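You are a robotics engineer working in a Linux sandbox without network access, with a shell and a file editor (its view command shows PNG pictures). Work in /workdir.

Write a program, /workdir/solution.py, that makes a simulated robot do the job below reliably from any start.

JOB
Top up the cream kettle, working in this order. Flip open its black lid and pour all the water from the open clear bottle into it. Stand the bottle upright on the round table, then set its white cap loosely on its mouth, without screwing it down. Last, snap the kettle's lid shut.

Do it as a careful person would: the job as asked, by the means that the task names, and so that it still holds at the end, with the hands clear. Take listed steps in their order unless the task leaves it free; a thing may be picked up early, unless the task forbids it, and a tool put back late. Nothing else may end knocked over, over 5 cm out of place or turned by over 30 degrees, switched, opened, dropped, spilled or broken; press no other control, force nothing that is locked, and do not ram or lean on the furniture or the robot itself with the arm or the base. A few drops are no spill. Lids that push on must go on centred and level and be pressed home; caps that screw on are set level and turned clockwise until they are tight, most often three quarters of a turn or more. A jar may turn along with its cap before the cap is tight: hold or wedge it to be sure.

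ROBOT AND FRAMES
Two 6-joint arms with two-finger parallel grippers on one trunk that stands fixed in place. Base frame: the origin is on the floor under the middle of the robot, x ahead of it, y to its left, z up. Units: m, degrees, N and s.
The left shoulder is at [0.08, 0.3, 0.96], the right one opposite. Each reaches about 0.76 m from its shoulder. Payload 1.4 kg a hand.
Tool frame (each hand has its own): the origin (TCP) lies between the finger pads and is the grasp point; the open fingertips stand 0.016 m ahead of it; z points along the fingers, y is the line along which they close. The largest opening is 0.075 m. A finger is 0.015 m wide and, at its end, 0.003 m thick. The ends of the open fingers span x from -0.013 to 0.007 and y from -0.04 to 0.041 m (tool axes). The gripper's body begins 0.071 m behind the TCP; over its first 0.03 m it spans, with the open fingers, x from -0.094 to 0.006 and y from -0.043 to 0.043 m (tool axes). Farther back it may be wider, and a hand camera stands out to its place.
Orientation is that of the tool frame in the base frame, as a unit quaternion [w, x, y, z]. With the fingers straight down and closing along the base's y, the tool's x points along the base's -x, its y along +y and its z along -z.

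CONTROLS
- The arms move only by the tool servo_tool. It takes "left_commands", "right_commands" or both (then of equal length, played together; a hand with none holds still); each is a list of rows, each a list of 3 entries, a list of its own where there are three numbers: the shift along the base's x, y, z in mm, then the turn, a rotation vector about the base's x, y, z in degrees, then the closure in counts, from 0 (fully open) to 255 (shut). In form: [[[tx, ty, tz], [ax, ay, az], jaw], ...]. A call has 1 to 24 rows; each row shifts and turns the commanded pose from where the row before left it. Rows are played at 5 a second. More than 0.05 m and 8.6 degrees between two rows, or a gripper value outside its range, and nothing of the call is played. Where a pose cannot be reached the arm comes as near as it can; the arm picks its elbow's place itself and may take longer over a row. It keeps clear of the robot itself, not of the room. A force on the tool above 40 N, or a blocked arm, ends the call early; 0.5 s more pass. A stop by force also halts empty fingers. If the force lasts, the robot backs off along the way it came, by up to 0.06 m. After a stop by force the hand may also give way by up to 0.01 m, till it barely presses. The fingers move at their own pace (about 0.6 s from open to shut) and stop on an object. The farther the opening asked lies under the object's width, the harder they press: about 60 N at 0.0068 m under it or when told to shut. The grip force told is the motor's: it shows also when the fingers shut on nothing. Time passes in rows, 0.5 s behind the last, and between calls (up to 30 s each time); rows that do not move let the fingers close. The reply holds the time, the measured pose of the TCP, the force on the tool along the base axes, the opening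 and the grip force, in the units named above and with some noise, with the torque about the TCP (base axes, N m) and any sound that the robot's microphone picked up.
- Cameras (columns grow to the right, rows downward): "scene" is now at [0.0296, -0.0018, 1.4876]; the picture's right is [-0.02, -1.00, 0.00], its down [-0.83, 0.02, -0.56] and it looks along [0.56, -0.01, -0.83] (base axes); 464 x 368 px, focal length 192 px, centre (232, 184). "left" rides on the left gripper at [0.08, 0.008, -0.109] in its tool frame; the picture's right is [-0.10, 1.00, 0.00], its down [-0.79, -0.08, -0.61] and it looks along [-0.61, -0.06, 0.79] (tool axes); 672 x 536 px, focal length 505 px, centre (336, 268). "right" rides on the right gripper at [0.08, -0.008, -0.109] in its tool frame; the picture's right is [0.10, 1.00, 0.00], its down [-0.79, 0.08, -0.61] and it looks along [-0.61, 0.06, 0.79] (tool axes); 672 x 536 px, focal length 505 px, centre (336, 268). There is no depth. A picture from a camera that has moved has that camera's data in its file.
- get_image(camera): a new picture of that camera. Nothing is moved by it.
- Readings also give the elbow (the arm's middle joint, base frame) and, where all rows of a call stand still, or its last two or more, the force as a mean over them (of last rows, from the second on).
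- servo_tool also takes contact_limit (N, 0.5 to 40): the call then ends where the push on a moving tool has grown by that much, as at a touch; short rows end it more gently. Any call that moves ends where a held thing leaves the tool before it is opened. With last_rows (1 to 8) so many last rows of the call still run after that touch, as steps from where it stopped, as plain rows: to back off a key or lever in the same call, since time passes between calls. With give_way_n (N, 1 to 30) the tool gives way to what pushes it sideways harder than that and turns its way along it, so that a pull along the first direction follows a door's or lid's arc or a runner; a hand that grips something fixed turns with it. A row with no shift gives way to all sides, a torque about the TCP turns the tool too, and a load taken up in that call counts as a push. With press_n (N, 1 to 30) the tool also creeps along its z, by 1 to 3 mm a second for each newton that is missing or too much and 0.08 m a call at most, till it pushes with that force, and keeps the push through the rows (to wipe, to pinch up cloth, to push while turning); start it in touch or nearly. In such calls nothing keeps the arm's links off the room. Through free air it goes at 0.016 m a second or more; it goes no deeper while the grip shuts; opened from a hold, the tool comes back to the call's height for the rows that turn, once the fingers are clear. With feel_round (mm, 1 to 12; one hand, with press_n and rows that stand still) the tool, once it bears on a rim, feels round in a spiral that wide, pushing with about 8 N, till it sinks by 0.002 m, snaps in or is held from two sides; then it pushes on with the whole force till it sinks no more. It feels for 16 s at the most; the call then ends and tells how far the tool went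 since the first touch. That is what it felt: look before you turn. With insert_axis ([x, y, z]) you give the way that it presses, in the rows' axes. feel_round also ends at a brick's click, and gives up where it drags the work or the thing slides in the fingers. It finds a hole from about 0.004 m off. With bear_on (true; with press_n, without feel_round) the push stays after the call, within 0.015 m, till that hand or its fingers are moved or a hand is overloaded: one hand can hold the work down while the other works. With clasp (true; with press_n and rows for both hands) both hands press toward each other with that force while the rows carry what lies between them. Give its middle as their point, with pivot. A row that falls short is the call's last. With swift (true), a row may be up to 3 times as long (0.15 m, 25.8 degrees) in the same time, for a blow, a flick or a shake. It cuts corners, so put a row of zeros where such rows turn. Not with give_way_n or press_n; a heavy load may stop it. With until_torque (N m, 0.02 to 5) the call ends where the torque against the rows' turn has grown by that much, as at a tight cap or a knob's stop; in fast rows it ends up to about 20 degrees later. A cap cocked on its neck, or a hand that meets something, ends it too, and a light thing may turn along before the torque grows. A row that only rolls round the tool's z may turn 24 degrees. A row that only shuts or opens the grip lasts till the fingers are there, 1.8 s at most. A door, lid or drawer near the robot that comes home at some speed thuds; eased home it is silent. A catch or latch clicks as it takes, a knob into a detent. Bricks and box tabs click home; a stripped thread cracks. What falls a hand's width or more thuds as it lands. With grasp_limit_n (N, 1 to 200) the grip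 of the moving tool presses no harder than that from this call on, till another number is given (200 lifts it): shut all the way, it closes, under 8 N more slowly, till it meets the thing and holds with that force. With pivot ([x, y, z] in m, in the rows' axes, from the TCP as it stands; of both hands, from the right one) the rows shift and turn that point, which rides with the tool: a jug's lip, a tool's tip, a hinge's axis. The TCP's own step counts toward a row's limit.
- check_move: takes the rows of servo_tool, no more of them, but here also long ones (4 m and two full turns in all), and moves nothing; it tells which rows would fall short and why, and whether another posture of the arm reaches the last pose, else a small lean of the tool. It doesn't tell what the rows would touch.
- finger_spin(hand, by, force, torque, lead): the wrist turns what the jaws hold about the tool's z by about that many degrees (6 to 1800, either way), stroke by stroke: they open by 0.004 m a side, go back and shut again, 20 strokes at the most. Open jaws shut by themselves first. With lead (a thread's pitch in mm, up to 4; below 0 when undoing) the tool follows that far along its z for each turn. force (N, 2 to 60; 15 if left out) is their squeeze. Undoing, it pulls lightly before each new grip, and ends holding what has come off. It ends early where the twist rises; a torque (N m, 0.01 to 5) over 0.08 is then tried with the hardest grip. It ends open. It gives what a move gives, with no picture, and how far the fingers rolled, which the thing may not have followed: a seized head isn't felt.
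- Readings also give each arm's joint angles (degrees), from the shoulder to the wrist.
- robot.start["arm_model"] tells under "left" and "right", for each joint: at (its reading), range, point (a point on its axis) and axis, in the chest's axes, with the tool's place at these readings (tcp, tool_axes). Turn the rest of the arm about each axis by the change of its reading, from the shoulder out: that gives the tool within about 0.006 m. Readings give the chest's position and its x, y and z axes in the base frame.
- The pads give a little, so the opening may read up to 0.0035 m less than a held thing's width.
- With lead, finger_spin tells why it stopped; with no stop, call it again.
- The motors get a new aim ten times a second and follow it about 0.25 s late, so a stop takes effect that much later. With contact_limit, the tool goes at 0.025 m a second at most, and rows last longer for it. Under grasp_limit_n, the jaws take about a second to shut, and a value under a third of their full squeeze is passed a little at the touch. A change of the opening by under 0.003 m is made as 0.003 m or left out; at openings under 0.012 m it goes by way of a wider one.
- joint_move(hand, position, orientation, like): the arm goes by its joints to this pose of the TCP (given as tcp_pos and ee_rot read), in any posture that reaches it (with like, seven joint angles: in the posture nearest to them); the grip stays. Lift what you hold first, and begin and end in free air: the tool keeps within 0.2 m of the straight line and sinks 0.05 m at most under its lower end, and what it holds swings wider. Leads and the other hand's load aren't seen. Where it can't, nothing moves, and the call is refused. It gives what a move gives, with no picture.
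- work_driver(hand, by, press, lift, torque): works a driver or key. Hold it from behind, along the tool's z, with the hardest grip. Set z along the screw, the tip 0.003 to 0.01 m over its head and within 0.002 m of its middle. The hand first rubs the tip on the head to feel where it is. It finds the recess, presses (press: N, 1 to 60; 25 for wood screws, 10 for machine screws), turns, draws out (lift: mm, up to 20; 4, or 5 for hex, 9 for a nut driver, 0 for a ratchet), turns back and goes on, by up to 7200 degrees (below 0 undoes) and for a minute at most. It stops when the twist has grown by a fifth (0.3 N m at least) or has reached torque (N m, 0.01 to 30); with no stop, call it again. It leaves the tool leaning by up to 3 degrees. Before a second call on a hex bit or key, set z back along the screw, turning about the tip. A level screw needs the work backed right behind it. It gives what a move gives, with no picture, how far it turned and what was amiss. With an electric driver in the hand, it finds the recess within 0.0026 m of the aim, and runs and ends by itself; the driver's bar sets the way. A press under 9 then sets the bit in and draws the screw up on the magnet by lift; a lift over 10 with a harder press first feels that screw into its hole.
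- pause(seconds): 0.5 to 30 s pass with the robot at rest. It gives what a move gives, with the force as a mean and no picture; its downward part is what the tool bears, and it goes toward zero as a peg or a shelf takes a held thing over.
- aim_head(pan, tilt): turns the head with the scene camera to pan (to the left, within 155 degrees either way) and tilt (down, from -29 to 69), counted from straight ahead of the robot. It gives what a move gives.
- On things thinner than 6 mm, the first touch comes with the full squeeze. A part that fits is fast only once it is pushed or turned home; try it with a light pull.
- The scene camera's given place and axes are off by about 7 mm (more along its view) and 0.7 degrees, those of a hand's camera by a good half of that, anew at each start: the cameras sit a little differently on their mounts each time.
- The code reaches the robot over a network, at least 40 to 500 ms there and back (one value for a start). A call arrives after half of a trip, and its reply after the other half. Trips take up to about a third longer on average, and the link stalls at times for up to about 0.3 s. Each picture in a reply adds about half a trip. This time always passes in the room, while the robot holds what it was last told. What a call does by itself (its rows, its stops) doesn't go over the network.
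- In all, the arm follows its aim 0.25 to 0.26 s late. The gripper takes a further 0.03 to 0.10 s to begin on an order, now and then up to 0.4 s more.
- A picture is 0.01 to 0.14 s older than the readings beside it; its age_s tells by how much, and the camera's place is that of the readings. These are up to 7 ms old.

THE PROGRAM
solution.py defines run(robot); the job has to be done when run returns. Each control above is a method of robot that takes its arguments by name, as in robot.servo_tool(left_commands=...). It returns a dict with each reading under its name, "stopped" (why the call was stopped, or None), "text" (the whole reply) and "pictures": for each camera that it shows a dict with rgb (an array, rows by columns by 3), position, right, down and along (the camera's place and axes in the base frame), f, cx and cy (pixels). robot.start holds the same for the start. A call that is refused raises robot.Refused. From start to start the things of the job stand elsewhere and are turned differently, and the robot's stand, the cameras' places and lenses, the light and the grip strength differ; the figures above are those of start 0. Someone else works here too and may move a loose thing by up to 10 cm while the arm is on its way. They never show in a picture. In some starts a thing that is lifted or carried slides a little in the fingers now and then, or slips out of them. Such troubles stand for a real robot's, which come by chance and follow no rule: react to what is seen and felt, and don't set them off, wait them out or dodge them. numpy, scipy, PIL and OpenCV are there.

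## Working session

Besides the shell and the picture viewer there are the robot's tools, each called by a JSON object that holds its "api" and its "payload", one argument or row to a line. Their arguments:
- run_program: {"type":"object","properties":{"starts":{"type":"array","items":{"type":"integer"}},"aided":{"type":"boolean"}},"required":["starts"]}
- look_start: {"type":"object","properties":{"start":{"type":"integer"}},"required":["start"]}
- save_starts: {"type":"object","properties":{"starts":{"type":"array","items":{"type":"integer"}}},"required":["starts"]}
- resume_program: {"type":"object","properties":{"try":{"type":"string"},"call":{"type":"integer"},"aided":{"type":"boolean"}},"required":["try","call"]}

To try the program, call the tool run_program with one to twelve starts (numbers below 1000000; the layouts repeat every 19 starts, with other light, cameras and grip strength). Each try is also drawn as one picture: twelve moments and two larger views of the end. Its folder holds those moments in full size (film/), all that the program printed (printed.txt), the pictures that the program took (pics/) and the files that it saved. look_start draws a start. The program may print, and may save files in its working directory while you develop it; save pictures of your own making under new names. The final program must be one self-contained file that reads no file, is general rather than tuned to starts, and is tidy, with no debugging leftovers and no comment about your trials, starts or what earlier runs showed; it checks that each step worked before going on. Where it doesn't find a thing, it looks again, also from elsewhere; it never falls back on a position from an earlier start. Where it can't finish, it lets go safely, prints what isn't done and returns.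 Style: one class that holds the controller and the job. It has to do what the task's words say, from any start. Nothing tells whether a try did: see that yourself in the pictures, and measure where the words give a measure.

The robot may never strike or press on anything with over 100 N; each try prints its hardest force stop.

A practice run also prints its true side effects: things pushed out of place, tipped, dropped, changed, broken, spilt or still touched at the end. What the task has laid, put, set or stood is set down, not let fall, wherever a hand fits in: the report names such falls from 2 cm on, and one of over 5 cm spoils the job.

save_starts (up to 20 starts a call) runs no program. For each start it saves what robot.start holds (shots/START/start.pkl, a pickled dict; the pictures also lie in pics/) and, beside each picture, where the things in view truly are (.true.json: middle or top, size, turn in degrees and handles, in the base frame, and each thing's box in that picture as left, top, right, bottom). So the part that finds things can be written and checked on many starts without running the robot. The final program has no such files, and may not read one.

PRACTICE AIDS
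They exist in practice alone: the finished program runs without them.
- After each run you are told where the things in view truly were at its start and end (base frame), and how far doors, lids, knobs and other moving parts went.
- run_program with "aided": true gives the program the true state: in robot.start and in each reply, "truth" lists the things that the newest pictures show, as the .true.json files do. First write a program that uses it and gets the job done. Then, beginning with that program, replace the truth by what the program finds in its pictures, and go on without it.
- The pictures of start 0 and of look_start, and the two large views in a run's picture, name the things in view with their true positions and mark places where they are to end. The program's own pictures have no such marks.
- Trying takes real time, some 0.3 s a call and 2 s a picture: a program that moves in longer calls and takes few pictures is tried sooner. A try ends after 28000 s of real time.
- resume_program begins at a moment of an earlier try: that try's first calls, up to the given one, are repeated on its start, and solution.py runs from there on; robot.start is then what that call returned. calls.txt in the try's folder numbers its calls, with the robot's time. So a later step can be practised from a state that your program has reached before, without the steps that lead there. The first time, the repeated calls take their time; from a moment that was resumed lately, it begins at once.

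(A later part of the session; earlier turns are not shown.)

```bash
cd /workdir; cat src/d_job.py
```

```text
    # ------------------------------------------------------------ finding the things

    def survey(self):
        """Lift the hands out of the view, then find the table and the things on it."""
        if not self.known:
            for hand in SIDE:
                self.match(self.picture(hand), [hand])
                self.sweep(hand, [tool_pose(self.pose(hand)[:3, 3] + [-0.03, 0.04 * SIDE[hand], 0.1], 0, 80)], 0.04, 7)
                self.follow(hand, self.stretch(hand, self.posture(hand), PARKED[hand], False)[0])
        for pan, tilt in ((0, 50), (-15, 42), (15, 58)):
            self.note(self.robot.aim_head(pan=pan, tilt=tilt))
            view, self.known, scores = self.picture("scene"), [], []
            for name in FOUND:
                found = self.search(view, name, (0.6, 0, 0) if name == "table" else self.mean["table"][:3, 3], 0.3)
                self.stand(name, found.place, 15)
                scores.append(found.score / FOUND[name])
            self.set_lid(0)
            if min(scores[:2]) > 0.8:
                self.match(view, self.known)
                return self.find()
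        raise Failure("the table with the kettle is not to be seen")

    def find(self):
        """Make sure of the standing things with the hands' cameras, searching the whole table if need be."""
        corners = self.pose("table")[:3, 3] + np.insert(arc(0, 0.17, 210, 510, 6), 2, 0, 1)
        for name in self.standing():
            for attempt, corner in enumerate([None, None, *corners]):
                point = apply(self.pose(name), EXTENT[name][0]) if corner is None else corner
                hand = min((hand for hand in SIDE if not self.held(hand)), key=lambda hand: norm(point - arm_base(hand)))
                if not self.held(OTHER[hand]):
                    self.park(OTHER[hand])
                if self.look_at(hand, name, point, 0.34, 12 * (attempt == 1), 2 * TABLE_RADIUS):
                    break
            else:
                raise Failure(f"the {name} is not to be found")

    def find_again(self):
        """Anything may have been moved, so the head looks over the table before the hands go near."""
        view = self.picture("scene")
        for name in self.standing():
            self.follow_up(view, name, 2 * TABLE_RADIUS)
        self.find()

    # ------------------------------------------------------------ the lid

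    def ranked(self, hand, poses, base, merit, gap, strict=True):
        """Plans (poses in a base frame, postures, merit) for those ways that the arm can go, the best first."""
        q, room = self.solve(hand, poses)
        usable = np.flatnonzero(room.min(1) > (3 if strict else -6))
        if not len(usable):
            return []
        gaps = gap(q[usable])
        merit = (merit - self.whim(len(merit)))[usable] + np.minimum(room[usable].min(1) / 15, 1) + 2 * np.minimum(gaps, 1)
        return [SimpleNamespace(hand=hand, base=base, poses=inv(base) @ poses[usable[i]], q=q[usable[i]], merit=merit[i],
                                row=usable[i])
                for i in np.argsort(-merit) if gaps[i] > 0.3 or not strict]

    def knob_plans(self, hand, last, pivots):
        """Ways to pinch the knob and turn with the lid up to an angle."""
        kettle = self.pose("kettle")
        knob, share = apply(kettle, KNOB), np.linspace(0, 1, int(last / 12) + 2)
        yaw, pitch, pivot = grid(range(-72, 73, 6), range(8, 60, 6), pivots)
        lids = kettle @ lid_turn(last * share)
        pinches = tool_pose(knob, bearing(knob - arm_base(hand)) + yaw[:, None],
                            np.maximum(pitch[:, None] + pivot[:, None] * share, 6)) @ frame((0.001, 0, -0.007))
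        poses = lids @ inv(kettle) @ pinches
        away = frame(0.015 * lids[-1, :3, 2]) @ poses[:, -1:] @ frame(-0.06 * Z)
        poses = np.concatenate([poses[:, :1] @ frame(-0.06 * Z), poses, away], 1)
        lids, balls = lids[[0, *range(len(share)), -1]], hand_balls(0.05)
        return self.ranked(
            hand, poses, kettle, -np.abs(pitch - 26) / 100 - np.abs(pivot) / 60 - np.abs(yaw) / 500,
            lambda q: self.clearance(hand, q, balls[balls[:, 2] < -0.03], ["knob"], {"lid": lids}).min(1) / 0.015)

    def push_plans(self, hand, angles, points, backs, clear):
        """Ways to keep the shut fingertips at points that ride with the lid; the first poses touch nothing."""
        kettle, balls = self.pose("kettle"), hand_balls(0)
        yaw, pitch, roll, which = grid(range(-60, 61, 10), (5, 15, 25, 40), range(-90, 91, 45), range(len(points)))
        lids = kettle @ lid_turn(np.array(angles))
        tips = (lids @ frame(points[which.astype(int)]))[..., :3, 3]
        poses = tool_pose(tips, bearing(kettle[:3, 3] - arm_base(hand)) + yaw[:, None], pitch[:, None], roll[:, None])
        moved = {"lid": lids, "knob": lids}

        def gap(q):
            return np.minimum.reduce([self.clearance(hand, q, balls, ["lid", "knob"]).min(1) / 0.012,
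                                      self.clearance(hand, q, balls[balls[:, 2] < -0.045], (), moved).min(1) / 0.012,
                                      self.clearance(hand, q, balls, (), moved)[:, :clear].min(1) / 0.007])

        return self.ranked(hand, poses @ frame(-(0.016 + np.array(backs))[:, None] * Z), kettle,
                           -np.abs(roll) / 900 - np.abs(yaw) / 500 - np.abs(points[which.astype(int), 0, 1]) * 5, gap)

    def plan_opening(self):
        """One hand turns the lid all the way if it can; else it lifts the lid for the other to push."""
        options = [SimpleNamespace(merit=plan.merit + 0.3, pull=plan, push=None)
                   for hand in SIDE for plan in self.knob_plans(hand, LID_OPEN + 8, (0, 15, 30, 45, 60))[:1]]
        for hand, lift in product(SIDE, (35, 45)) if all(option.merit < 2.8 for option in options) else ():
            points = np.array([[(-0.015, y, LID_PLUG - under) for under in (0.018, 0.018, 0.012, 0.008, 0.006, 0.012)]
                               for y in (0, -0.02, 0.02)])
            pushes = self.push_plans(OTHER[hand], (lift, lift, 57, 70, LID_OPEN + 6, LID_OPEN), points,
                                     (0.06, 0, 0, 0, 0, 0.06), 2)[:100]
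            for plan in self.knob_plans(hand, lift, (0,))[:30] if pushes else ():
                balls = arm_balls(OTHER[hand], np.array([push.q[:2] for push in pushes]), hand_balls(0))
                gaps = np.minimum(*[gaps_between(balls, arm_balls(hand, q, hand_balls(0.05))).min(1) for q in plan.q[-2:]])
                options += [SimpleNamespace(merit=plan.merit + push.merit + 2 * min(gap / 0.03, 1) - 5, pull=plan, push=push)
                            for push, gap in zip(pushes, gaps) if gap > 0.012]
        option = best(options, "the lid is out of reach")
        return option.pull, option.push

    def lid_is_open(self, hand):
        """Look for the raised lid, by turns with a hand's camera and the head's."""
        for attempt in range(4):
            self.set_lid(LID_OPEN)
            if attempt % 2 or not self.look_at(hand, "kettle", apply(self.pose("kettle"), 0.17 * Z), 0.33, 12 * attempt):
                self.park(hand)
                self.look("scene", "kettle")
            self.set_lid(LID_OPEN, 1)
            fitted = self.fit(self.view, ["lid"])
            if fitted.counts["lid"] >= 40 and not 0.25 < fitted.scores["lid"] < 0.37:
                self.set_lid(LID_OPEN * (fitted.scores["lid"] > 0.3))
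                return self.lid_angle() > 0
        self.set_lid(LID_OPEN)
        raise Failure("the lid is not to be seen")

    def open_lid(self):
        if self.lid_angle() > 0 and self.lid_is_open(self.free_hand()):
            return
        pull, push = self.plan_opening()
        hand = pull.hand
        if push:
            self.park(hand)
            self.inspect(push.hand, "kettle", 0.12, 0.34)
        self.park(OTHER[hand])
        self.inspect(hand, "kettle", 0.12, 0.34)
        self.approach("kettle", pull, (0.07, 0.03))
        kettle = self.pose("kettle")
        if not 0.017 < self.grip(hand, 0, 20) < 0.028:
            raise Failure("the knob is not between the fingers")
        self.set_lid(apart(pull.poses[1], pull.poses[-2])[1] if push else LID_OPEN)
        self.sweep(hand, kettle @ pull.poses[2:-1])
        if push:
            self.settle(hand, kettle @ pull.poses[-2], 0.003, 2)
            if self.state[hand + "_width"] < 0.012:
                raise Failure("the knob has slipped from the fingers")
            self.grip(push.hand, 0)
            self.travel(push.hand, kettle @ push.poses[0])
            self.settle(push.hand, kettle @ push.poses[0], 0.003, 1)
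            self.sweep(push.hand, kettle @ push.poses[1:2])
            self.settle(push.hand, kettle @ push.poses[1], 0.003, 1)
        self.grip(hand, 0.05)
        self.sweep(hand, kettle @ pull.poses[-1:], 0.015)
        if push:
            self.park(hand)
            self.set_lid(LID_OPEN)
            self.sweep(push.hand, kettle @ push.poses[2:-1], 0.008)
            self.sweep(push.hand, kettle @ push.poses[-1:], 0.015)
            self.grip(push.hand, OPENING)
        self.grip(hand, OPENING)
        self.doubt("kettle", (2, 2, 0, 0, 0, 1))
        if not self.lid_is_open((push or pull).hand):
            raise Failure("the lid has not stayed open")

    def shut_lid(self):
        """Push the lid past its balance, from where it snaps shut by itself."""
        top = LID_DOME[-1, 1]
        points = np.array([[(x, y, top + above) for above in (0.025, 0.004, 0.002, 0.004, 0.05)]
                           for x, y in ((-0.025, -0.025), (-0.025, 0.025), (-0.012, -0.04), (-0.012, 0.04))])
        for hand in SIDE:
            self.park(hand)
        plan = best([plan for hand in SIDE for plan in self.push_plans(
            hand, (LID_OPEN, LID_OPEN, 68, 52, 52), points, (0, 0, 0, 0, 0.03), 1)[:1]], "the open lid is out of reach")
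        hand = plan.hand
        if not self.lid_is_open(hand):
            return
        kettle = self.unmoved("kettle", plan.base)
        self.grip(hand, 0)
        self.travel(hand, kettle @ plan.poses[0])
        self.settle(hand, kettle @ plan.poses[0], 0.003, 1)
        self.heard = ""
        self.sweep(hand, kettle @ plan.poses[1:], 0.008)
        self.set_lid(0 if "click" in self.heard else LID_OPEN)
        self.grip(hand, OPENING)
        if self.lid_is_open(hand):
            raise Failure("the lid is still open")

    # ------------------------------------------------------------ picking up and setting down

    def grasp_plans(self, hand, name, place, grasp, ignore=(), strict=True):
        """Ways to reach a grasp on a round thing at a place, from behind and from above."""
        yaw, balls = np.arange(-75.0, 76, 5), hand_balls(OPENING)
        heading = bearing(place[:3, 3] - arm_base(hand)) + yaw - bearing(grasp[:3, 2])
        grasps = frame(place[:3, 3]) @ turn(Z, heading) @ grasp
        poses = np.stack([grasps @ frame(-0.09 * Z), grasps, frame(0.05 * Z) @ grasps], 1)

        def gap(q):
            return np.minimum(self.clearance(hand, q, balls, [name, "table", *ignore]),
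                              self.clearance(hand, q, balls[balls[:, 2] < -0.035], [name, *ignore])).min(1) / 0.02

        return self.ranked(hand, poses, place, -(yaw / 90) ** 2, gap, strict)

    def take(self, hand, name, force):
        """Shut the fingers on a round thing, which centres it between them; then it rides with the hand."""
        if abs(self.grip(hand, 0, force) - WIDTH[name] + 0.001) > 0.005:
            raise Failure(f"the {name} is not between the fingers")
        hold = inv(self.pose(hand)) @ self.pose(name)
        self.holder[name] = hand
        self.put(name, frame(hold[:3, 3] * [1, 0, 1]) @ turn(Y, bearing(hold[[2, 0], 2])), (2, 1, 2, 0.7, 1.5, 0))

    def lost(self, name):
        return self.state[self.holder[name] + "_width"] < WIDTH[name] - 0.009

    def check_hold(self, name):
        if self.lost(name):
            raise Failure(f"the {name} has slipped from the fingers")

    def lift(self, name, weight):
        hand = self.holder[name]
        self.load[hand] = weight
        self.sweep(hand, [frame(0.06 * Z) @ self.pose(hand)])
        self.check_hold(name)

    def allow_for_sliding(self, name):
        self.doubt(name, (3, 0.5, 5, 0.7, 4, 0), inv(self.mean[name])[:3, 3])

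    def carry_pose(self, name, place, height=0.0):
        """The pose of the tool that puts a held thing at a height over a place."""
        return frame(height * Z) @ place @ inv(self.mean[name])

    def hover(self, name, place, height, within):
        """Bring a held thing down to a height over a place, steering it on the way, unless it meets something.

        It never goes back up, as the joints' friction would then throw it off."""
        hand, stalled = self.holder[name], 0.0
        for _ in range(12):
            goal, tool = self.carry_pose(name, place, height), self.pose(hand)
            shift, spin = goal[:3, 3] - tool[:3, 3], untwist(goal @ inv(tool))[3:]
            if stalled > 0.018 or shift[2] > -0.003 and norm(shift[:2]) < within and norm(spin) < np.radians(1.5):
                break
            down = np.clip(-0.55 * shift[2], 0, 0.012)
            self.nudge(hand, [*0.8 * shift[:2], -down], 0.6 * spin)
            stalled = stalled + down if tool[2, 3] - self.pose(hand)[2, 3] < 0.001 else 0.0

    def lower(self, name, place):
        """Let a held thing down on a place until it sinks no more, and take the pressure off again."""
        hand, stalls, height = self.holder[name], 0, self.pose(name)[2, 3] - place[2, 3]
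        while stalls < (1 if height < 0.003 else 4):
            if height < -0.02:
                raise Failure(f"the {name} finds no support")
            aside = (place - self.pose(name))[:2, 3] * (height > 0.011)
            self.nudge(hand, [*0.7 * aside, -0.0035])
            before, height = height, self.pose(name)[2, 3] - place[2, 3]
            stalls = stalls + 1 if before - height < 0.001 else 0
        self.check_hold(name)
        self.nudge(hand, 0.0035 * stalls * Z)

    def let_go(self, name, support=None):
        """Open the fingers and back away from a thing that rests on the table or on a support."""
        hand, pose = self.holder[name], self.pose(name)
        self.holder[name], self.load[hand] = support, 0.0
        if support:
            self.put(name, inv(self.pose(support)) @ pose, (2, 2, 2, 3, 3, 0))
        else:
            self.stand(name, pose, 4)
        self.grip(hand, OPENING)
        self.sweep(hand, [frame(0.01 * Z) @ self.pose(hand) @ frame(-0.075 * Z)], 0.012)

    def free_spot(self, name):
        """A place on the table for a held thing that leaves room for what is still to do."""
        hand, centre = self.holder[name], self.pose("table")[:3, 3]
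        spots = grid(*[np.linspace(-0.165, 0.165, 12)] * 2, [0]).T
        spots = centre + spots[norm(spots, axis=1) < 0.19]
        gaps = np.array([distance_to(other, apply(inv(self.pose(other)), spots + 0.01 * Z)) for other in self.standing()])
        reach = sum(np.abs(norm((spots - arm_base(side))[:, :2], axis=1) - 0.5) for side in (hand, "left", "right"))
        merit, options = 2 * np.minimum(gaps / 0.14, 1).sum(0) - 2 * reach, []
        for i in [i for i in np.argsort(-merit) if gaps[:, i].min() > 0.065][:36:2]:
            for plan in self.grasp_plans(hand, name, frame(spots[i]), inv(self.mean[name]), strict=False)[:1]:
                capping = self.cap_plans(frame(spots[i] + CAP_SEAT * Z)) if name == "bottle" else []
                plan.merit += merit[i] + max((pick.merit for pick in capping), default=0)
                options.append(plan)
        plan = best(options, f"there is no free place for the {name}")
        return plan.base @ plan.poses[1] @ self.mean[name]

    def set_down(self, name, place=None):
        """Stand a held thing on the table; it is over the place already if one is given."""
        hand = self.holder[name]
        if place is None:
            place = self.free_spot(name)
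            self.travel(hand, self.carry_pose(name, place, 0.06))
            self.weigh(hand)
            if name == "bottle":
                self.watch_bottle()
        self.hover(name, place, 0.012, 0.005)
        self.lower(name, place)
        self.let_go(name)

    # ------------------------------------------------------------ the bottle

    def pour_plan(self, hand, grasp):
        """The best way to tip the bottle, held at a grasp in its frame, with its lip over the kettle's mouth."""
        kettle, random = self.pose("kettle"), np.random.default_rng(0)
        balls = np.vstack([hand_balls(WIDTH["bottle"]), carried("bottle", inv(grasp))])
        low, high = np.array([(-80, 80), (-140, 140), (-60, 60), (-60, 60), (-0.018, 0.018), (0, 0.03), (114, 126)]).T
        tries, share = random.uniform(low, high, (3000, 7)), np.array([0, 0, 0.2, 0.65, 0.85, 1])
        for spread in (0.1, 0.06, 0.04, 0.02, 0):
            yaw, spin, swing, roll, aside, rise, last = tries.T[..., None]
            tilts = POUR[:, 0] + (last - POUR[-1, 0]) * [0, 0, 0, 0, 0.5, 1]
            lips = np.stack(np.broadcast_arrays(-POUR[:, 1], aside * share, KETTLE_RIM + POUR[:, 2] + rise * share), -1)
            heading = bearing(kettle[:3, 3] - arm_base(hand)) + yaw - spin + swing * share
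            bottles = (frame(kettle[:3, 3]) @ turn(Z, heading) @ frame(lips) @ turn(Y, tilts)
                       @ frame((-MOUTH_RADIUS, 0, -BOTTLE_HEIGHT)) @ turn(Z, spin + roll * share - bearing(grasp[:3, 2])))
            cost = (swing / 130) ** 2 + (roll / 130) ** 2 + (aside / 0.035) ** 2 + (rise / 0.07) ** 2 + ((126 - last) / 22) ** 2
            way = norm(bottles[:, 0, :2, 3] - self.pose("bottle")[:2, 3], axis=1)
            plans = self.ranked(hand, bottles @ grasp, kettle, -cost[:, 0] - way,
                                lambda q: self.clearance(hand, q, balls, ["bottle"]).min(1) / 0.018, spread < 0.05)
            if not plans:
                return None
            fittest = tries[[plan.row for plan in plans[:12]]]
            tries = np.repeat(fittest, 300 // len(fittest), 0)
            tries = np.vstack([fittest, np.clip(tries + random.normal(size=tries.shape) * spread * (high - low), low, high)])
        return plans[0]

    def pick_bottle(self):
        """Take the bottle with the hand and at the height that suit the pouring best."""
        options = []
        for hand in SIDE:
            self.park(hand)
        for hand, (pitch, height) in product(SIDE, BOTTLE_GRASPS):
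            grasp = tool_pose(height * Z, 0, pitch) @ frame(-0.006 * Z)
            for plan in self.grasp_plans(hand, "bottle", self.pose("bottle"), grasp)[:1]:
                pouring = self.pour_plan(hand, grasp)
                plan.merit += 2 * (pouring.merit if pouring else 0) - 10 * height
                options.append(plan)
        plan = best(options, "the bottle is out of reach")
        self.inspect(plan.hand, "bottle", 0.09, 0.33)
        self.approach("bottle", plan, (0.09, 0.05))
        self.take(plan.hand, "bottle", 30)
        hold, place = self.mean["bottle"], self.pose("bottle")
        self.lift("bottle", 3.0)
        self.watch_bottle()
        if apart(hold, self.mean["bottle"])[0] > 0.016:
            self.set_down("bottle", frame(place[:3, 3]) @ turn(Z, bearing(place[:2, 0])))
            raise Failure("the bottle has slid in the fingers")

    def watch_bottle(self):
        """Measure with the free hand's camera how the bottle sits in the fingers."""
        self.check_hold("bottle")
        watcher = self.free_hand()
        self.allow_for_sliding("bottle")
        for attempt in range(3):
            if self.look_at(watcher, "bottle", apply(self.pose("bottle"), 0.08 * Z), 0.3 + 0.06 * attempt, 12 * attempt):
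                break
        self.park(watcher)

    def bring_to_kettle(self):
        """Hold the bottle upright at the start of a way to pour; gives the poses of that way."""
        hand = self.holder["bottle"]
        for attempt in range(4):
            plan = self.pour_plan(hand, inv(self.mean["bottle"]))
            if not plan:
                self.set_down("bottle")
                raise Failure(f"the {hand} hand cannot pour from this grasp")
            hold = self.mean["bottle"]
            self.travel(hand, plan.base @ plan.poses[0])
            self.weigh(hand)
            self.settle(hand, plan.base @ plan.poses[0], 0.005, 1)
            if not attempt:
                self.watch_bottle()
            seen, kettle = self.look("scene", "kettle"), self.pose("kettle")
            if "kettle" not in seen:
                self.inspect(OTHER[hand], "kettle", 0.12, 0.34)
                self.park(OTHER[hand])
            if all(np.less(apart(a, b), (0.012, 6)).all() for a, b in ((plan.base, kettle), (hold, self.mean["bottle"]))):
                return self.pose("kettle") @ plan.poses @ hold @ inv(self.mean["bottle"])
        raise Failure("the kettle does not keep its place")

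    def tip_bottle(self, poses):
        """Tip the bottle slowly, making up for the weight that it loses, and bring it upright again."""
        hand, done = self.holder["bottle"], [poses[0]]
        try:
            for pose in np.concatenate([poses[1:2], *[between(a, b, 1, 9) for a, b in zip(poses[1:], poses[2:])]]):
                done.append(pose)
                try:
                    self.sweep(hand, [pose], 0.01, 2.5)
                except Failure:
                    if not self.sagged(hand):
                        raise
                    continue
                self.wait(0.8)
                self.weigh(hand)
            self.wait(4)
            return self.pose(hand)
        finally:
            self.sweep(hand, done[-2::-1], 0.02, 6)

    def pour(self):
        if not self.holder["bottle"]:
            self.pick_bottle()
        tipped = self.tip_bottle(self.bring_to_kettle())
        self.watch_bottle()
        if lean(tipped @ self.mean["bottle"]) < 110:
            raise Failure("the bottle has not been tipped far enough")

    def stand_bottle(self):
        hand = self.holder["bottle"]
        if hand:
            self.set_down("bottle")
        self.inspect(hand or self.free_hand(), "bottle", 0.09, 0.3)

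    # ------------------------------------------------------------ the cap

    def seat(self):
        """Where the cap's foot rests when it sits loosely on the bottle."""
        return self.pose("bottle") @ frame(CAP_SEAT * Z)

    def cap_plans(self, seat):
        """Ways to pick the cap up from which it can be set on a seat."""
        picks = []
        for hand, pitch in product(SIDE, (50, 58, 66, 74)):
            grasp = tool_pose(0.0015 * Z, 0, pitch) @ frame(-CAP_PINCH)
            for pick in self.grasp_plans(hand, "cap", self.pose("cap"), grasp, ["bottle"] * bool(self.holder["cap"]))[:1]:
                for put in self.grasp_plans(hand, "cap", seat, grasp, ["bottle"])[:1]:
                    pick.merit += put.merit - abs(pitch - 66) / 60
                    picks.append(pick)
        return picks

    def pick_cap(self):
        for hand in SIDE:
            self.park(hand)
        plan = best(self.cap_plans(self.seat()), "the cap is out of reach")
        hand = plan.hand
        self.inspect(hand, "cap", 0.01, 0.25)
        self.approach("cap", plan, (0.08, 0.035))
        self.look(hand, "cap")
        self.take(hand, "cap", 10)
        self.look(hand, "cap")
        self.lift("cap", 0.0)

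    def cap_is_seated(self):
        offset = inv(self.seat()) @ self.pose("cap")
        return norm(offset[:2, 3]) < 0.01 and abs(offset[2, 3]) < 0.005 and lean(offset) < 7

    def watch_cap(self):
        """The hand's own camera tells the cap's distance poorly, so the free hand's looks from the side."""
        watcher, cap = self.free_hand(), self.pose("cap")
        self.doubt("cap", (2.5, 0, 1.5, 0, 0, 0))
        self.look_at(watcher, "bottle", apply(cap, -0.02 * Z), 0.24, across=cap[:3, 0])
        self.park(watcher)

    def put_cap_on(self):
        hand, bottle = self.holder["cap"], self.pose("bottle")
        plan = best(self.grasp_plans(hand, "cap", self.seat(), inv(self.mean["cap"]), ["bottle"], False),
                    "the bottle's mouth is out of reach")
        spin = turn(Z, bearing((plan.poses[1] @ self.mean["cap"])[:2, 0]))
        self.travel(hand, self.carry_pose("cap", self.seat() @ spin, 0.06))
        self.allow_for_sliding("cap")
        for height, within in ((0.04, 0.003), (0.027, 0.0015), (0.018, 0.001)):
            if not {"bottle", "cap"} <= set(self.look(hand, "bottle")):
                raise Failure("the cap and the bottle are not both in view")
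            if height < 0.02:
                self.watch_cap()
            self.unmoved("bottle", bottle)
            self.hover("cap", self.seat() @ spin, height, within)
        self.lower("cap", self.seat())
        if not self.cap_is_seated():
            raise Failure("the cap does not go on")

    def cap_bottle(self):
        """A cap that has gone on is never lifted again: the bottle would come with it."""
        if not self.cap_is_seated():
            if self.holder["cap"] not in SIDE:
                self.pick_cap()
            self.put_cap_on()
        hand = self.holder["cap"] if self.holder["cap"] in SIDE else self.free_hand()
        if self.held(hand):
            self.let_go("cap", "bottle")
        self.inspect(hand, "cap", 0.0, 0.22)
        if not self.cap_is_seated():
            raise Failure("the cap sits askew")

    # ------------------------------------------------------------ the job

    def withdraw(self):
        """Note what has slipped from the fingers, and get the hands out of the way."""
        self.wait(1)
        for hand in SIDE:
            name = self.held(hand)
            if name and self.lost(name):
                self.stand(name, self.pose(name), 20)
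                self.holder[name], self.load[hand] = None, 0.0
            elif name == "cap" and self.cap_is_seated():
                self.let_go("cap", "bottle")
            if not self.held(hand):
                self.grip(hand, OPENING)
            self.back_off(hand)
        for hand in SIDE:
            if not self.held(hand):
                self.park(hand)

    def run(self):
        steps = [(self.survey, "find the kettle, the bottle and its cap"), (self.open_lid, "open the kettle's lid"),
                 (self.pour, "pour the water into the kettle"), (self.stand_bottle, "stand the bottle on the table"),
                 (self.cap_bottle, "set the cap on the bottle"), (self.shut_lid, "shut the kettle's lid")]
        for index, (step, text) in enumerate(steps):
            for self.attempt in range(8):
                try:
                    if self.attempt:
                        self.withdraw()
                        if index:
                            self.find_again()
                    step()
                    break
                except (Failure, self.robot.Refused) as trouble:
                    print(f"Trying to {text}: {trouble}.")
            else:
                print("Not done: " + "; ".join(text for _, text in steps[index:]) + ".")
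                break
        else:
            print("The kettle is topped up and shut, and the bottle stands on the table with its cap on.")
        self.finish()

    def finish(self):
        """Set down whatever is still held and leave the hands clear."""
        try:
            self.withdraw()
            for name in filter(None, map(self.held, SIDE)):
                self.set_down(name)
            self.withdraw()
        except (Failure, self.robot.Refused) as trouble:
            print(f"The hands could not be cleared: {trouble}.")
```

```bash
cd /workdir; cat src/c_move.py
```

```text
    # ------------------------------------------------------------ planning and moving

    def solve(self, hand, poses):
        """The true joint angles for true tool poses, and the room that they leave."""
        q, room = inverse(hand, poses @ inv(self.mean[hand + "_slack"]))
        read = q - np.degrees(self.mean[hand + "_joints"])
        return q, np.minimum(room, np.minimum(read - LOWEST, HIGHEST - read).min(-1))

    def whim(self, count):
        """Chance merit that makes each new attempt at a step differ from the last."""
        return np.random.default_rng(self.attempt).uniform(0, 0.25 * min(self.attempt, 3), count)

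    def held(self, hand):
        return next((name for name, holder in self.holder.items() if holder == hand), None)

    def free_hand(self):
        """A hand that holds nothing; of two, the one nearer to the kettle."""
        return min((hand for hand in SIDE if not self.held(hand)),
                   key=lambda hand: norm(self.pose("kettle")[:3, 3] - arm_base(hand)))

    def balls(self, hand, opening=None, fingertips=True):
        """The balls that fill a hand and what it holds, in its tool frame."""
        balls, name = hand_balls(self.state[hand + "_width"] if opening is None else opening, fingertips), self.held(hand)
        return np.vstack([balls, carried(name, self.mean[name])]) if name else balls

    def clearance(self, hand, q, balls, ignore=(), moved=None):
        """How near an arm comes to anything, for each of its postures."""
        poses, other = {**self.frames(), **(moved or {})}, OTHER[hand]
        centres, radii = arm_balls(hand, q, balls)
        x, y, z = np.moveaxis(centres, -1, 0)
        gaps = [poses["table"][0, 3] + WALL - x, np.maximum.reduce([x - STAND[0], np.abs(y) - STAND[1], z - STAND[2]])]
        gaps += [distance_to(name, apply(inv(poses[name]), centres)) for name in self.known + ["knob"] * ("lid" in self.known)
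                 if name not in ignore and self.holder.get(name) not in SIDE]
        return np.minimum((np.minimum.reduce(gaps) - radii).min(-1), gaps_between(
            (centres, radii), arm_balls(other, self.true_joints(other), self.balls(other))) - 0.008)

    def play(self, hand, commands, **options):
        """Play poses, given as the arm reads them, as rows."""
        for first in range(0, len(commands), 24):
            poses = np.concatenate([[self.command[hand]], commands[first:first + 24]])
            turns = np.degrees(untwist(poses[1:] @ inv(poses[:-1]))[:, 3:])
            rows = [[shift.tolist(), spin.tolist(), self.jaw[hand]]
                    for shift, spin in zip(1000 * np.diff(poses[:, :3, 3], axis=0), turns)]
            before = self.read[hand]
            self.note(self.robot.servo_tool(**{hand + "_commands": rows}, **options))
            distance, angle = apart(before, self.read[hand])
            self.loosen(hand, np.exp(-distance / 0.15 - angle / 40))
            self.command[hand] = poses[-1]
            self.heard += str(self.state.get("heard") or "")
            if self.state["stopped"]:
                # The command is now the pose at the stop, from which a loaded arm has sunk again.
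                way = np.concatenate([[self.read[hand]], between(self.read[hand], poses[-1], 0.001)])
                self.command[hand] = way[int(0.45 * len(way) * self.sagged(hand))]
                raise Failure(f"the {hand} hand was stopped ({self.state['stopped']})")

    def sagged(self, hand):
        """Whether the last call was stopped because the arm hung too far under its command."""
        return self.load[hand] > 1.5 and "blocked" in str(self.state["stopped"])

    def wait(self, seconds):
        self.note(self.robot.pause(seconds=seconds))

    def lag(self, hand, q):
        """How far the true joint angles are expected to lie from the commanded ones."""
        return np.degrees(self.mean[hand + "_joints"]) + self.trim[hand] + self.load[hand] * COMPLIANCE * levers(hand, q)

    def posture(self, hand):
        """The true joint angles that the arm has been told to take."""
        q = inverse(hand, self.command[hand])[0]
        return q + self.lag(hand, q)

    def aim(self, hand):
        """The true pose that the tool has been told to take."""
        return forward(hand, self.posture(hand)) @ self.mean[hand + "_slack"]

    def shortfall(self, hand):
        """How far the joints lie from where they were expected."""
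        return inverse(hand, self.read[hand])[0] + np.degrees(self.mean[hand + "_joints"]) - self.posture(hand)

    def weigh(self, hand):
        """Update the weight in a hand from how far its arm sags."""
        arms = levers(hand, self.joints(hand))
        self.load[hand] = np.clip(self.load[hand] + arms @ self.shortfall(hand) / (arms @ (COMPLIANCE * arms)), -1, 6)
        return self.load[hand]

    def follow(self, hand, path, step=0.035, degrees=7.0, **options):
        """Move through true joint angles, starting and ending gently."""
        path = np.vstack([inverse(hand, self.command[hand])[0], path - self.lag(hand, path - self.lag(hand, path))])
        poses = forward(hand, path)
        distance, angle = apart(poses[:-1], poses[1:])
        effort = np.r_[0, np.cumsum(np.maximum(distance / step, angle / degrees) + 1e-6)]
        count = int(effort[-1] + 3)
        speeds = np.minimum(np.minimum(np.arange(count), np.arange(count)[::-1]) / 3 + 1 / 3, 1)
        marks = effort[-1] * np.cumsum(speeds) / speeds.sum()
        self.play(hand, forward(hand, np.array([np.interp(marks, effort, joint) for joint in path.T]).T), **options)

    def sweep(self, hand, poses, step=0.01, degrees=4.0, **options):
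        """Move the tool straight from one true pose to the next."""
        poses = [self.aim(hand), *poses]
        path, room = self.solve(hand, np.concatenate([between(a, b) for a, b in zip(poses, poses[1:])]))
        if room.min() < min(0, room[0] - 1):
            raise Failure("a move is out of reach")
        self.follow(hand, path, step, degrees, **options)

    def settle(self, hand, goal, within=0.002, tries=3):
        """Make up for the friction of the joints until the tool is at a true pose."""
        for _ in range(tries):
            distance, angle = apart(self.pose(hand), goal)
            if distance < within and angle < 1:
                break
            self.trim[hand] = np.clip(self.trim[hand] + 0.8 * self.shortfall(hand), -3, 3)
            self.sweep(hand, [goal])

    def nudge(self, hand, shift, spin=np.zeros(3)):
        """Shift and turn the tool's aim a little, along and about the base's axes."""
        aim = self.aim(hand)
        self.sweep(hand, [frame(aim[:3, 3] + shift, Rotation.from_rotvec(spin).as_matrix() @ aim[:3, :3])])

    def back_off(self, hand):
        """Draw a hand that is close to something back or up, whichever clears it better."""
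        balls = self.balls(hand)
        if self.clearance(hand, self.true_joints(hand), balls) < 0.025:
            up, back = np.array([(0.005, 0.07), (0.025, 0.06), (0.045, 0.03), (0.05, 0)][3 * bool(self.held(hand)):]).T
            ways = frame(up[:, None] * Z) @ self.pose(hand) @ frame(-back[:, None] * Z)
            q, room = self.solve(hand, ways)
            if room.max() > 0:
                self.sweep(hand, [ways[np.argmax(self.clearance(hand, q, balls) - (room <= 0))]], 0.012)

    def grip(self, hand, opening, force=200):
        self.jaw[hand] = int(round(255 * (1 - opening / OPENING)))
        self.play(hand, [self.command[hand]] * 2, grasp_limit_n=force)
        return self.state[hand + "_width"]

    def stretch(self, hand, a, b, upright):
        """Postures from a to b, and the room that they leave."""
        if upright:
            return self.solve(hand, between(*forward(hand, [a, b]) @ self.mean[hand + "_slack"], 0.015, 5))
        count = int(np.abs(b - a).max() / 2.5) + 2
        return a + (b - a) * np.linspace(0, 1, count)[1:, None], np.full(count - 1, 99.0)

    def route(self, hand, goal):
        """A clear path to the joint angles; what the hand holds stays upright."""
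        start, balls, upright = self.posture(hand), self.balls(hand), self.held(hand) is not None
        gaps = self.clearance(hand, np.array([start, goal]), balls)
        ends, random = forward(hand, [start, goal]), np.random.default_rng(self.attempt)
        up, back = grid(np.arange(0.04, 0.36, 0.05), (0, 0.1, 0.2))[..., None, None]
        drawn_in = (frame(up * Z + back * unit((arm_base(hand) - ends[:, :3, 3]) * [1, 1, 0])) @ ends).reshape(-1, 4, 4)

        def clear(a, b, wanted):
            path, room = self.stretch(hand, a, b, upright)
            if room.min() < 1:
                return None
            distance, angle = apart(forward(hand, path)[:, None], ends)
            needed = np.minimum((gaps - 0.004 + 0.15 * distance + 0.0003 * angle).min(-1), wanted)
            return path if (self.clearance(hand, path, balls) > needed).all() else None

        def free(poses, wanted):
            q, room = self.solve(hand, poses)
            q = q[room > 5][:400]
            return q[self.clearance(hand, q, balls) > wanted] if len(q) else q

        for wanted in (0.04, 0.025, 0.015):
            path = clear(start, goal, wanted)
            if path is not None:
                return path
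            share, size = random.uniform(size=(2, 1500))
            vias = between(*ends, 0.005, 2)
            vias = vias[(share * len(vias)).astype(int)]
            shifts = (random.normal(size=(1500, 3)) * 0.12 + [-0.03, 0, 0.1]) * size[:, None]
            if not upright:
                vias = vias @ turn(Y, random.normal(size=1500) * 30 * size)
            vias = free(frame(vias[:, :3, 3] + shifts, (turn(Z, random.normal(size=1500) * 30 * size) @ vias)[:, :3, :3]), wanted)
            vias = vias[np.argsort(norm(vias - start, axis=1) + norm(goal - vias, axis=1))]
            vias = vias[np.unique(np.geomspace(1, len(vias), 40).astype(int)) - 1] if len(vias) else vias
            firsts, lasts = [], []
            for via in [*vias, *free(drawn_in, wanted)]:
                first, last = clear(start, via, wanted), clear(via, goal, wanted)
                if first is not None and last is not None:
                    return np.vstack([first, last])
                firsts += [(via, first)] * (first is not None)
                lasts += [(via, last)] * (last is not None)
            pairs = sorted(product(firsts, lasts), key=lambda pair: len(pair[0][1]) + len(pair[1][1]))
            middles = np.array([(a + b) / 2 for (a, _), (b, _) in pairs] + [start])
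            for i in np.flatnonzero(self.clearance(hand, middles, balls)[:-1] > wanted)[:60]:
                (a, first), (b, last) = pairs[i]
                middle = clear(a, b, wanted)
                if middle is not None:
                    return np.vstack([first, middle, last])
        raise Failure(f"the {hand} hand has no clear way")

    def travel(self, hand, goal):
        path = self.route(hand, self.solve(hand, goal)[0])
        self.trim[hand] = np.zeros(6)
        self.follow(hand, path, *((0.022, 5) if self.held(hand) else (0.04, 7.5)))

    def park(self, hand):
        if np.abs(self.posture(hand) - PARKED[hand]).max() > 6:
            self.travel(hand, forward(hand, PARKED[hand]))

    def viewpoints(self, hand, point, distance, name, across):
        """Clear tool poses from which the hand's camera sees a point, best across a direction; the handiest first."""
        yaw, pitch, away, row = grid(range(-60, 61, 12), range(35, 90, 8), (1, 1.25, 1.6), (130, 190))
        tools = tool_pose(np.zeros(3), bearing(point - arm_base(hand)) + yaw, pitch)
        cameras = tools @ self.given[hand] @ self.mean[hand + "_mount"]
        sight = unit(cameras[:, :3, 2] + cameras[:, :3, 1] * (row[:, None] - 268) / 505)
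        eyes = point - sight * distance * away[:, None]
        tools[:, :3, 3] = eyes - cameras[:, :3, 3]
        q, room = self.solve(hand, tools)
        cost = (np.abs(q - self.posture(hand)).max(1) / 200 + np.abs(pitch - 67) / 60 + 2 * (away - 1) + 2 * np.abs(sight @ across)
                + 30 * np.maximum([0.23, TABLE_TOP + 0.11] - eyes[:, ::2], 0).sum(1))
        cost, usable = cost + self.whim(len(cost)), np.flatnonzero(room > 8)
        usable = usable[self.clearance(hand, q[usable], self.balls(hand)) > 0.04]
        rays = point - sight[usable, None] * distance * np.linspace(0.15, 1, 15)[:, None]
        for other in self.standing():
            if other != name:
                cost[usable] += 2 * (distance_to(other, apply(inv(self.pose(other)), rays)) < 0.03).any(1)
        if len(usable):
            other = OTHER[hand]
            arm = arm_balls(other, self.true_joints(other), hand_balls(OPENING))
            cost[usable] += 2 * np.clip(1 - gaps_between((rays[:, 2:], np.zeros(13)), arm) / 0.03, 0, 1)
        return tools[usable[np.argsort(cost[usable])]]

    def look_at(self, hand, name, point, distance, choice=0, radius=0.13, across=np.zeros(3)):
        """Look at a point with a hand's camera; tells whether the thing was seen."""
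        places = self.viewpoints(hand, point, distance, name, across)
        if not len(places):
            return False
        self.travel(hand, places[min(choice, len(places) - 1)])
        return self.look(hand, name, radius).get(name, 0) > FOUND[name] - 0.05

    def inspect(self, hand, name, height, distance):
        """Look at a thing with a hand's camera, from other places if it doesn't show."""
        for attempt in range(3):
            point = apply(self.pose(name), height * Z)
            if self.look_at(hand, name, point, distance * (1 + 0.2 * attempt), 12 * attempt):
                return
        raise Failure(f"the {name} is not to be seen")

    def unmoved(self, name, planned):
        """The pose of a thing, provided that it is still about where a plan took it to be."""
        distance, angle = apart(planned, self.pose(name))
        if distance > 0.02 or angle > 10:
            raise Failure(f"the {name} has been moved")
        return self.pose(name)

    def approach(self, name, plan, steps):
        """Close in on a plan's grasp, looking from each of the distances on the way."""
        hand, grasp = plan.hand, plan.poses[1]
        for back in [*steps, 0]:
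            goal = self.unmoved(name, plan.base) @ grasp @ frame(-back * Z)
            if back == steps[0]:
                self.travel(hand, goal)
            else:
                self.sweep(hand, [goal], 0.01)
                self.settle(hand, goal, *((0.003, 1) if back else (0.002, 3)))
            if back and not set(parts(name)) & set(self.look(hand, name)):
                raise Failure(f"the {name} is not in front of the hand")
```

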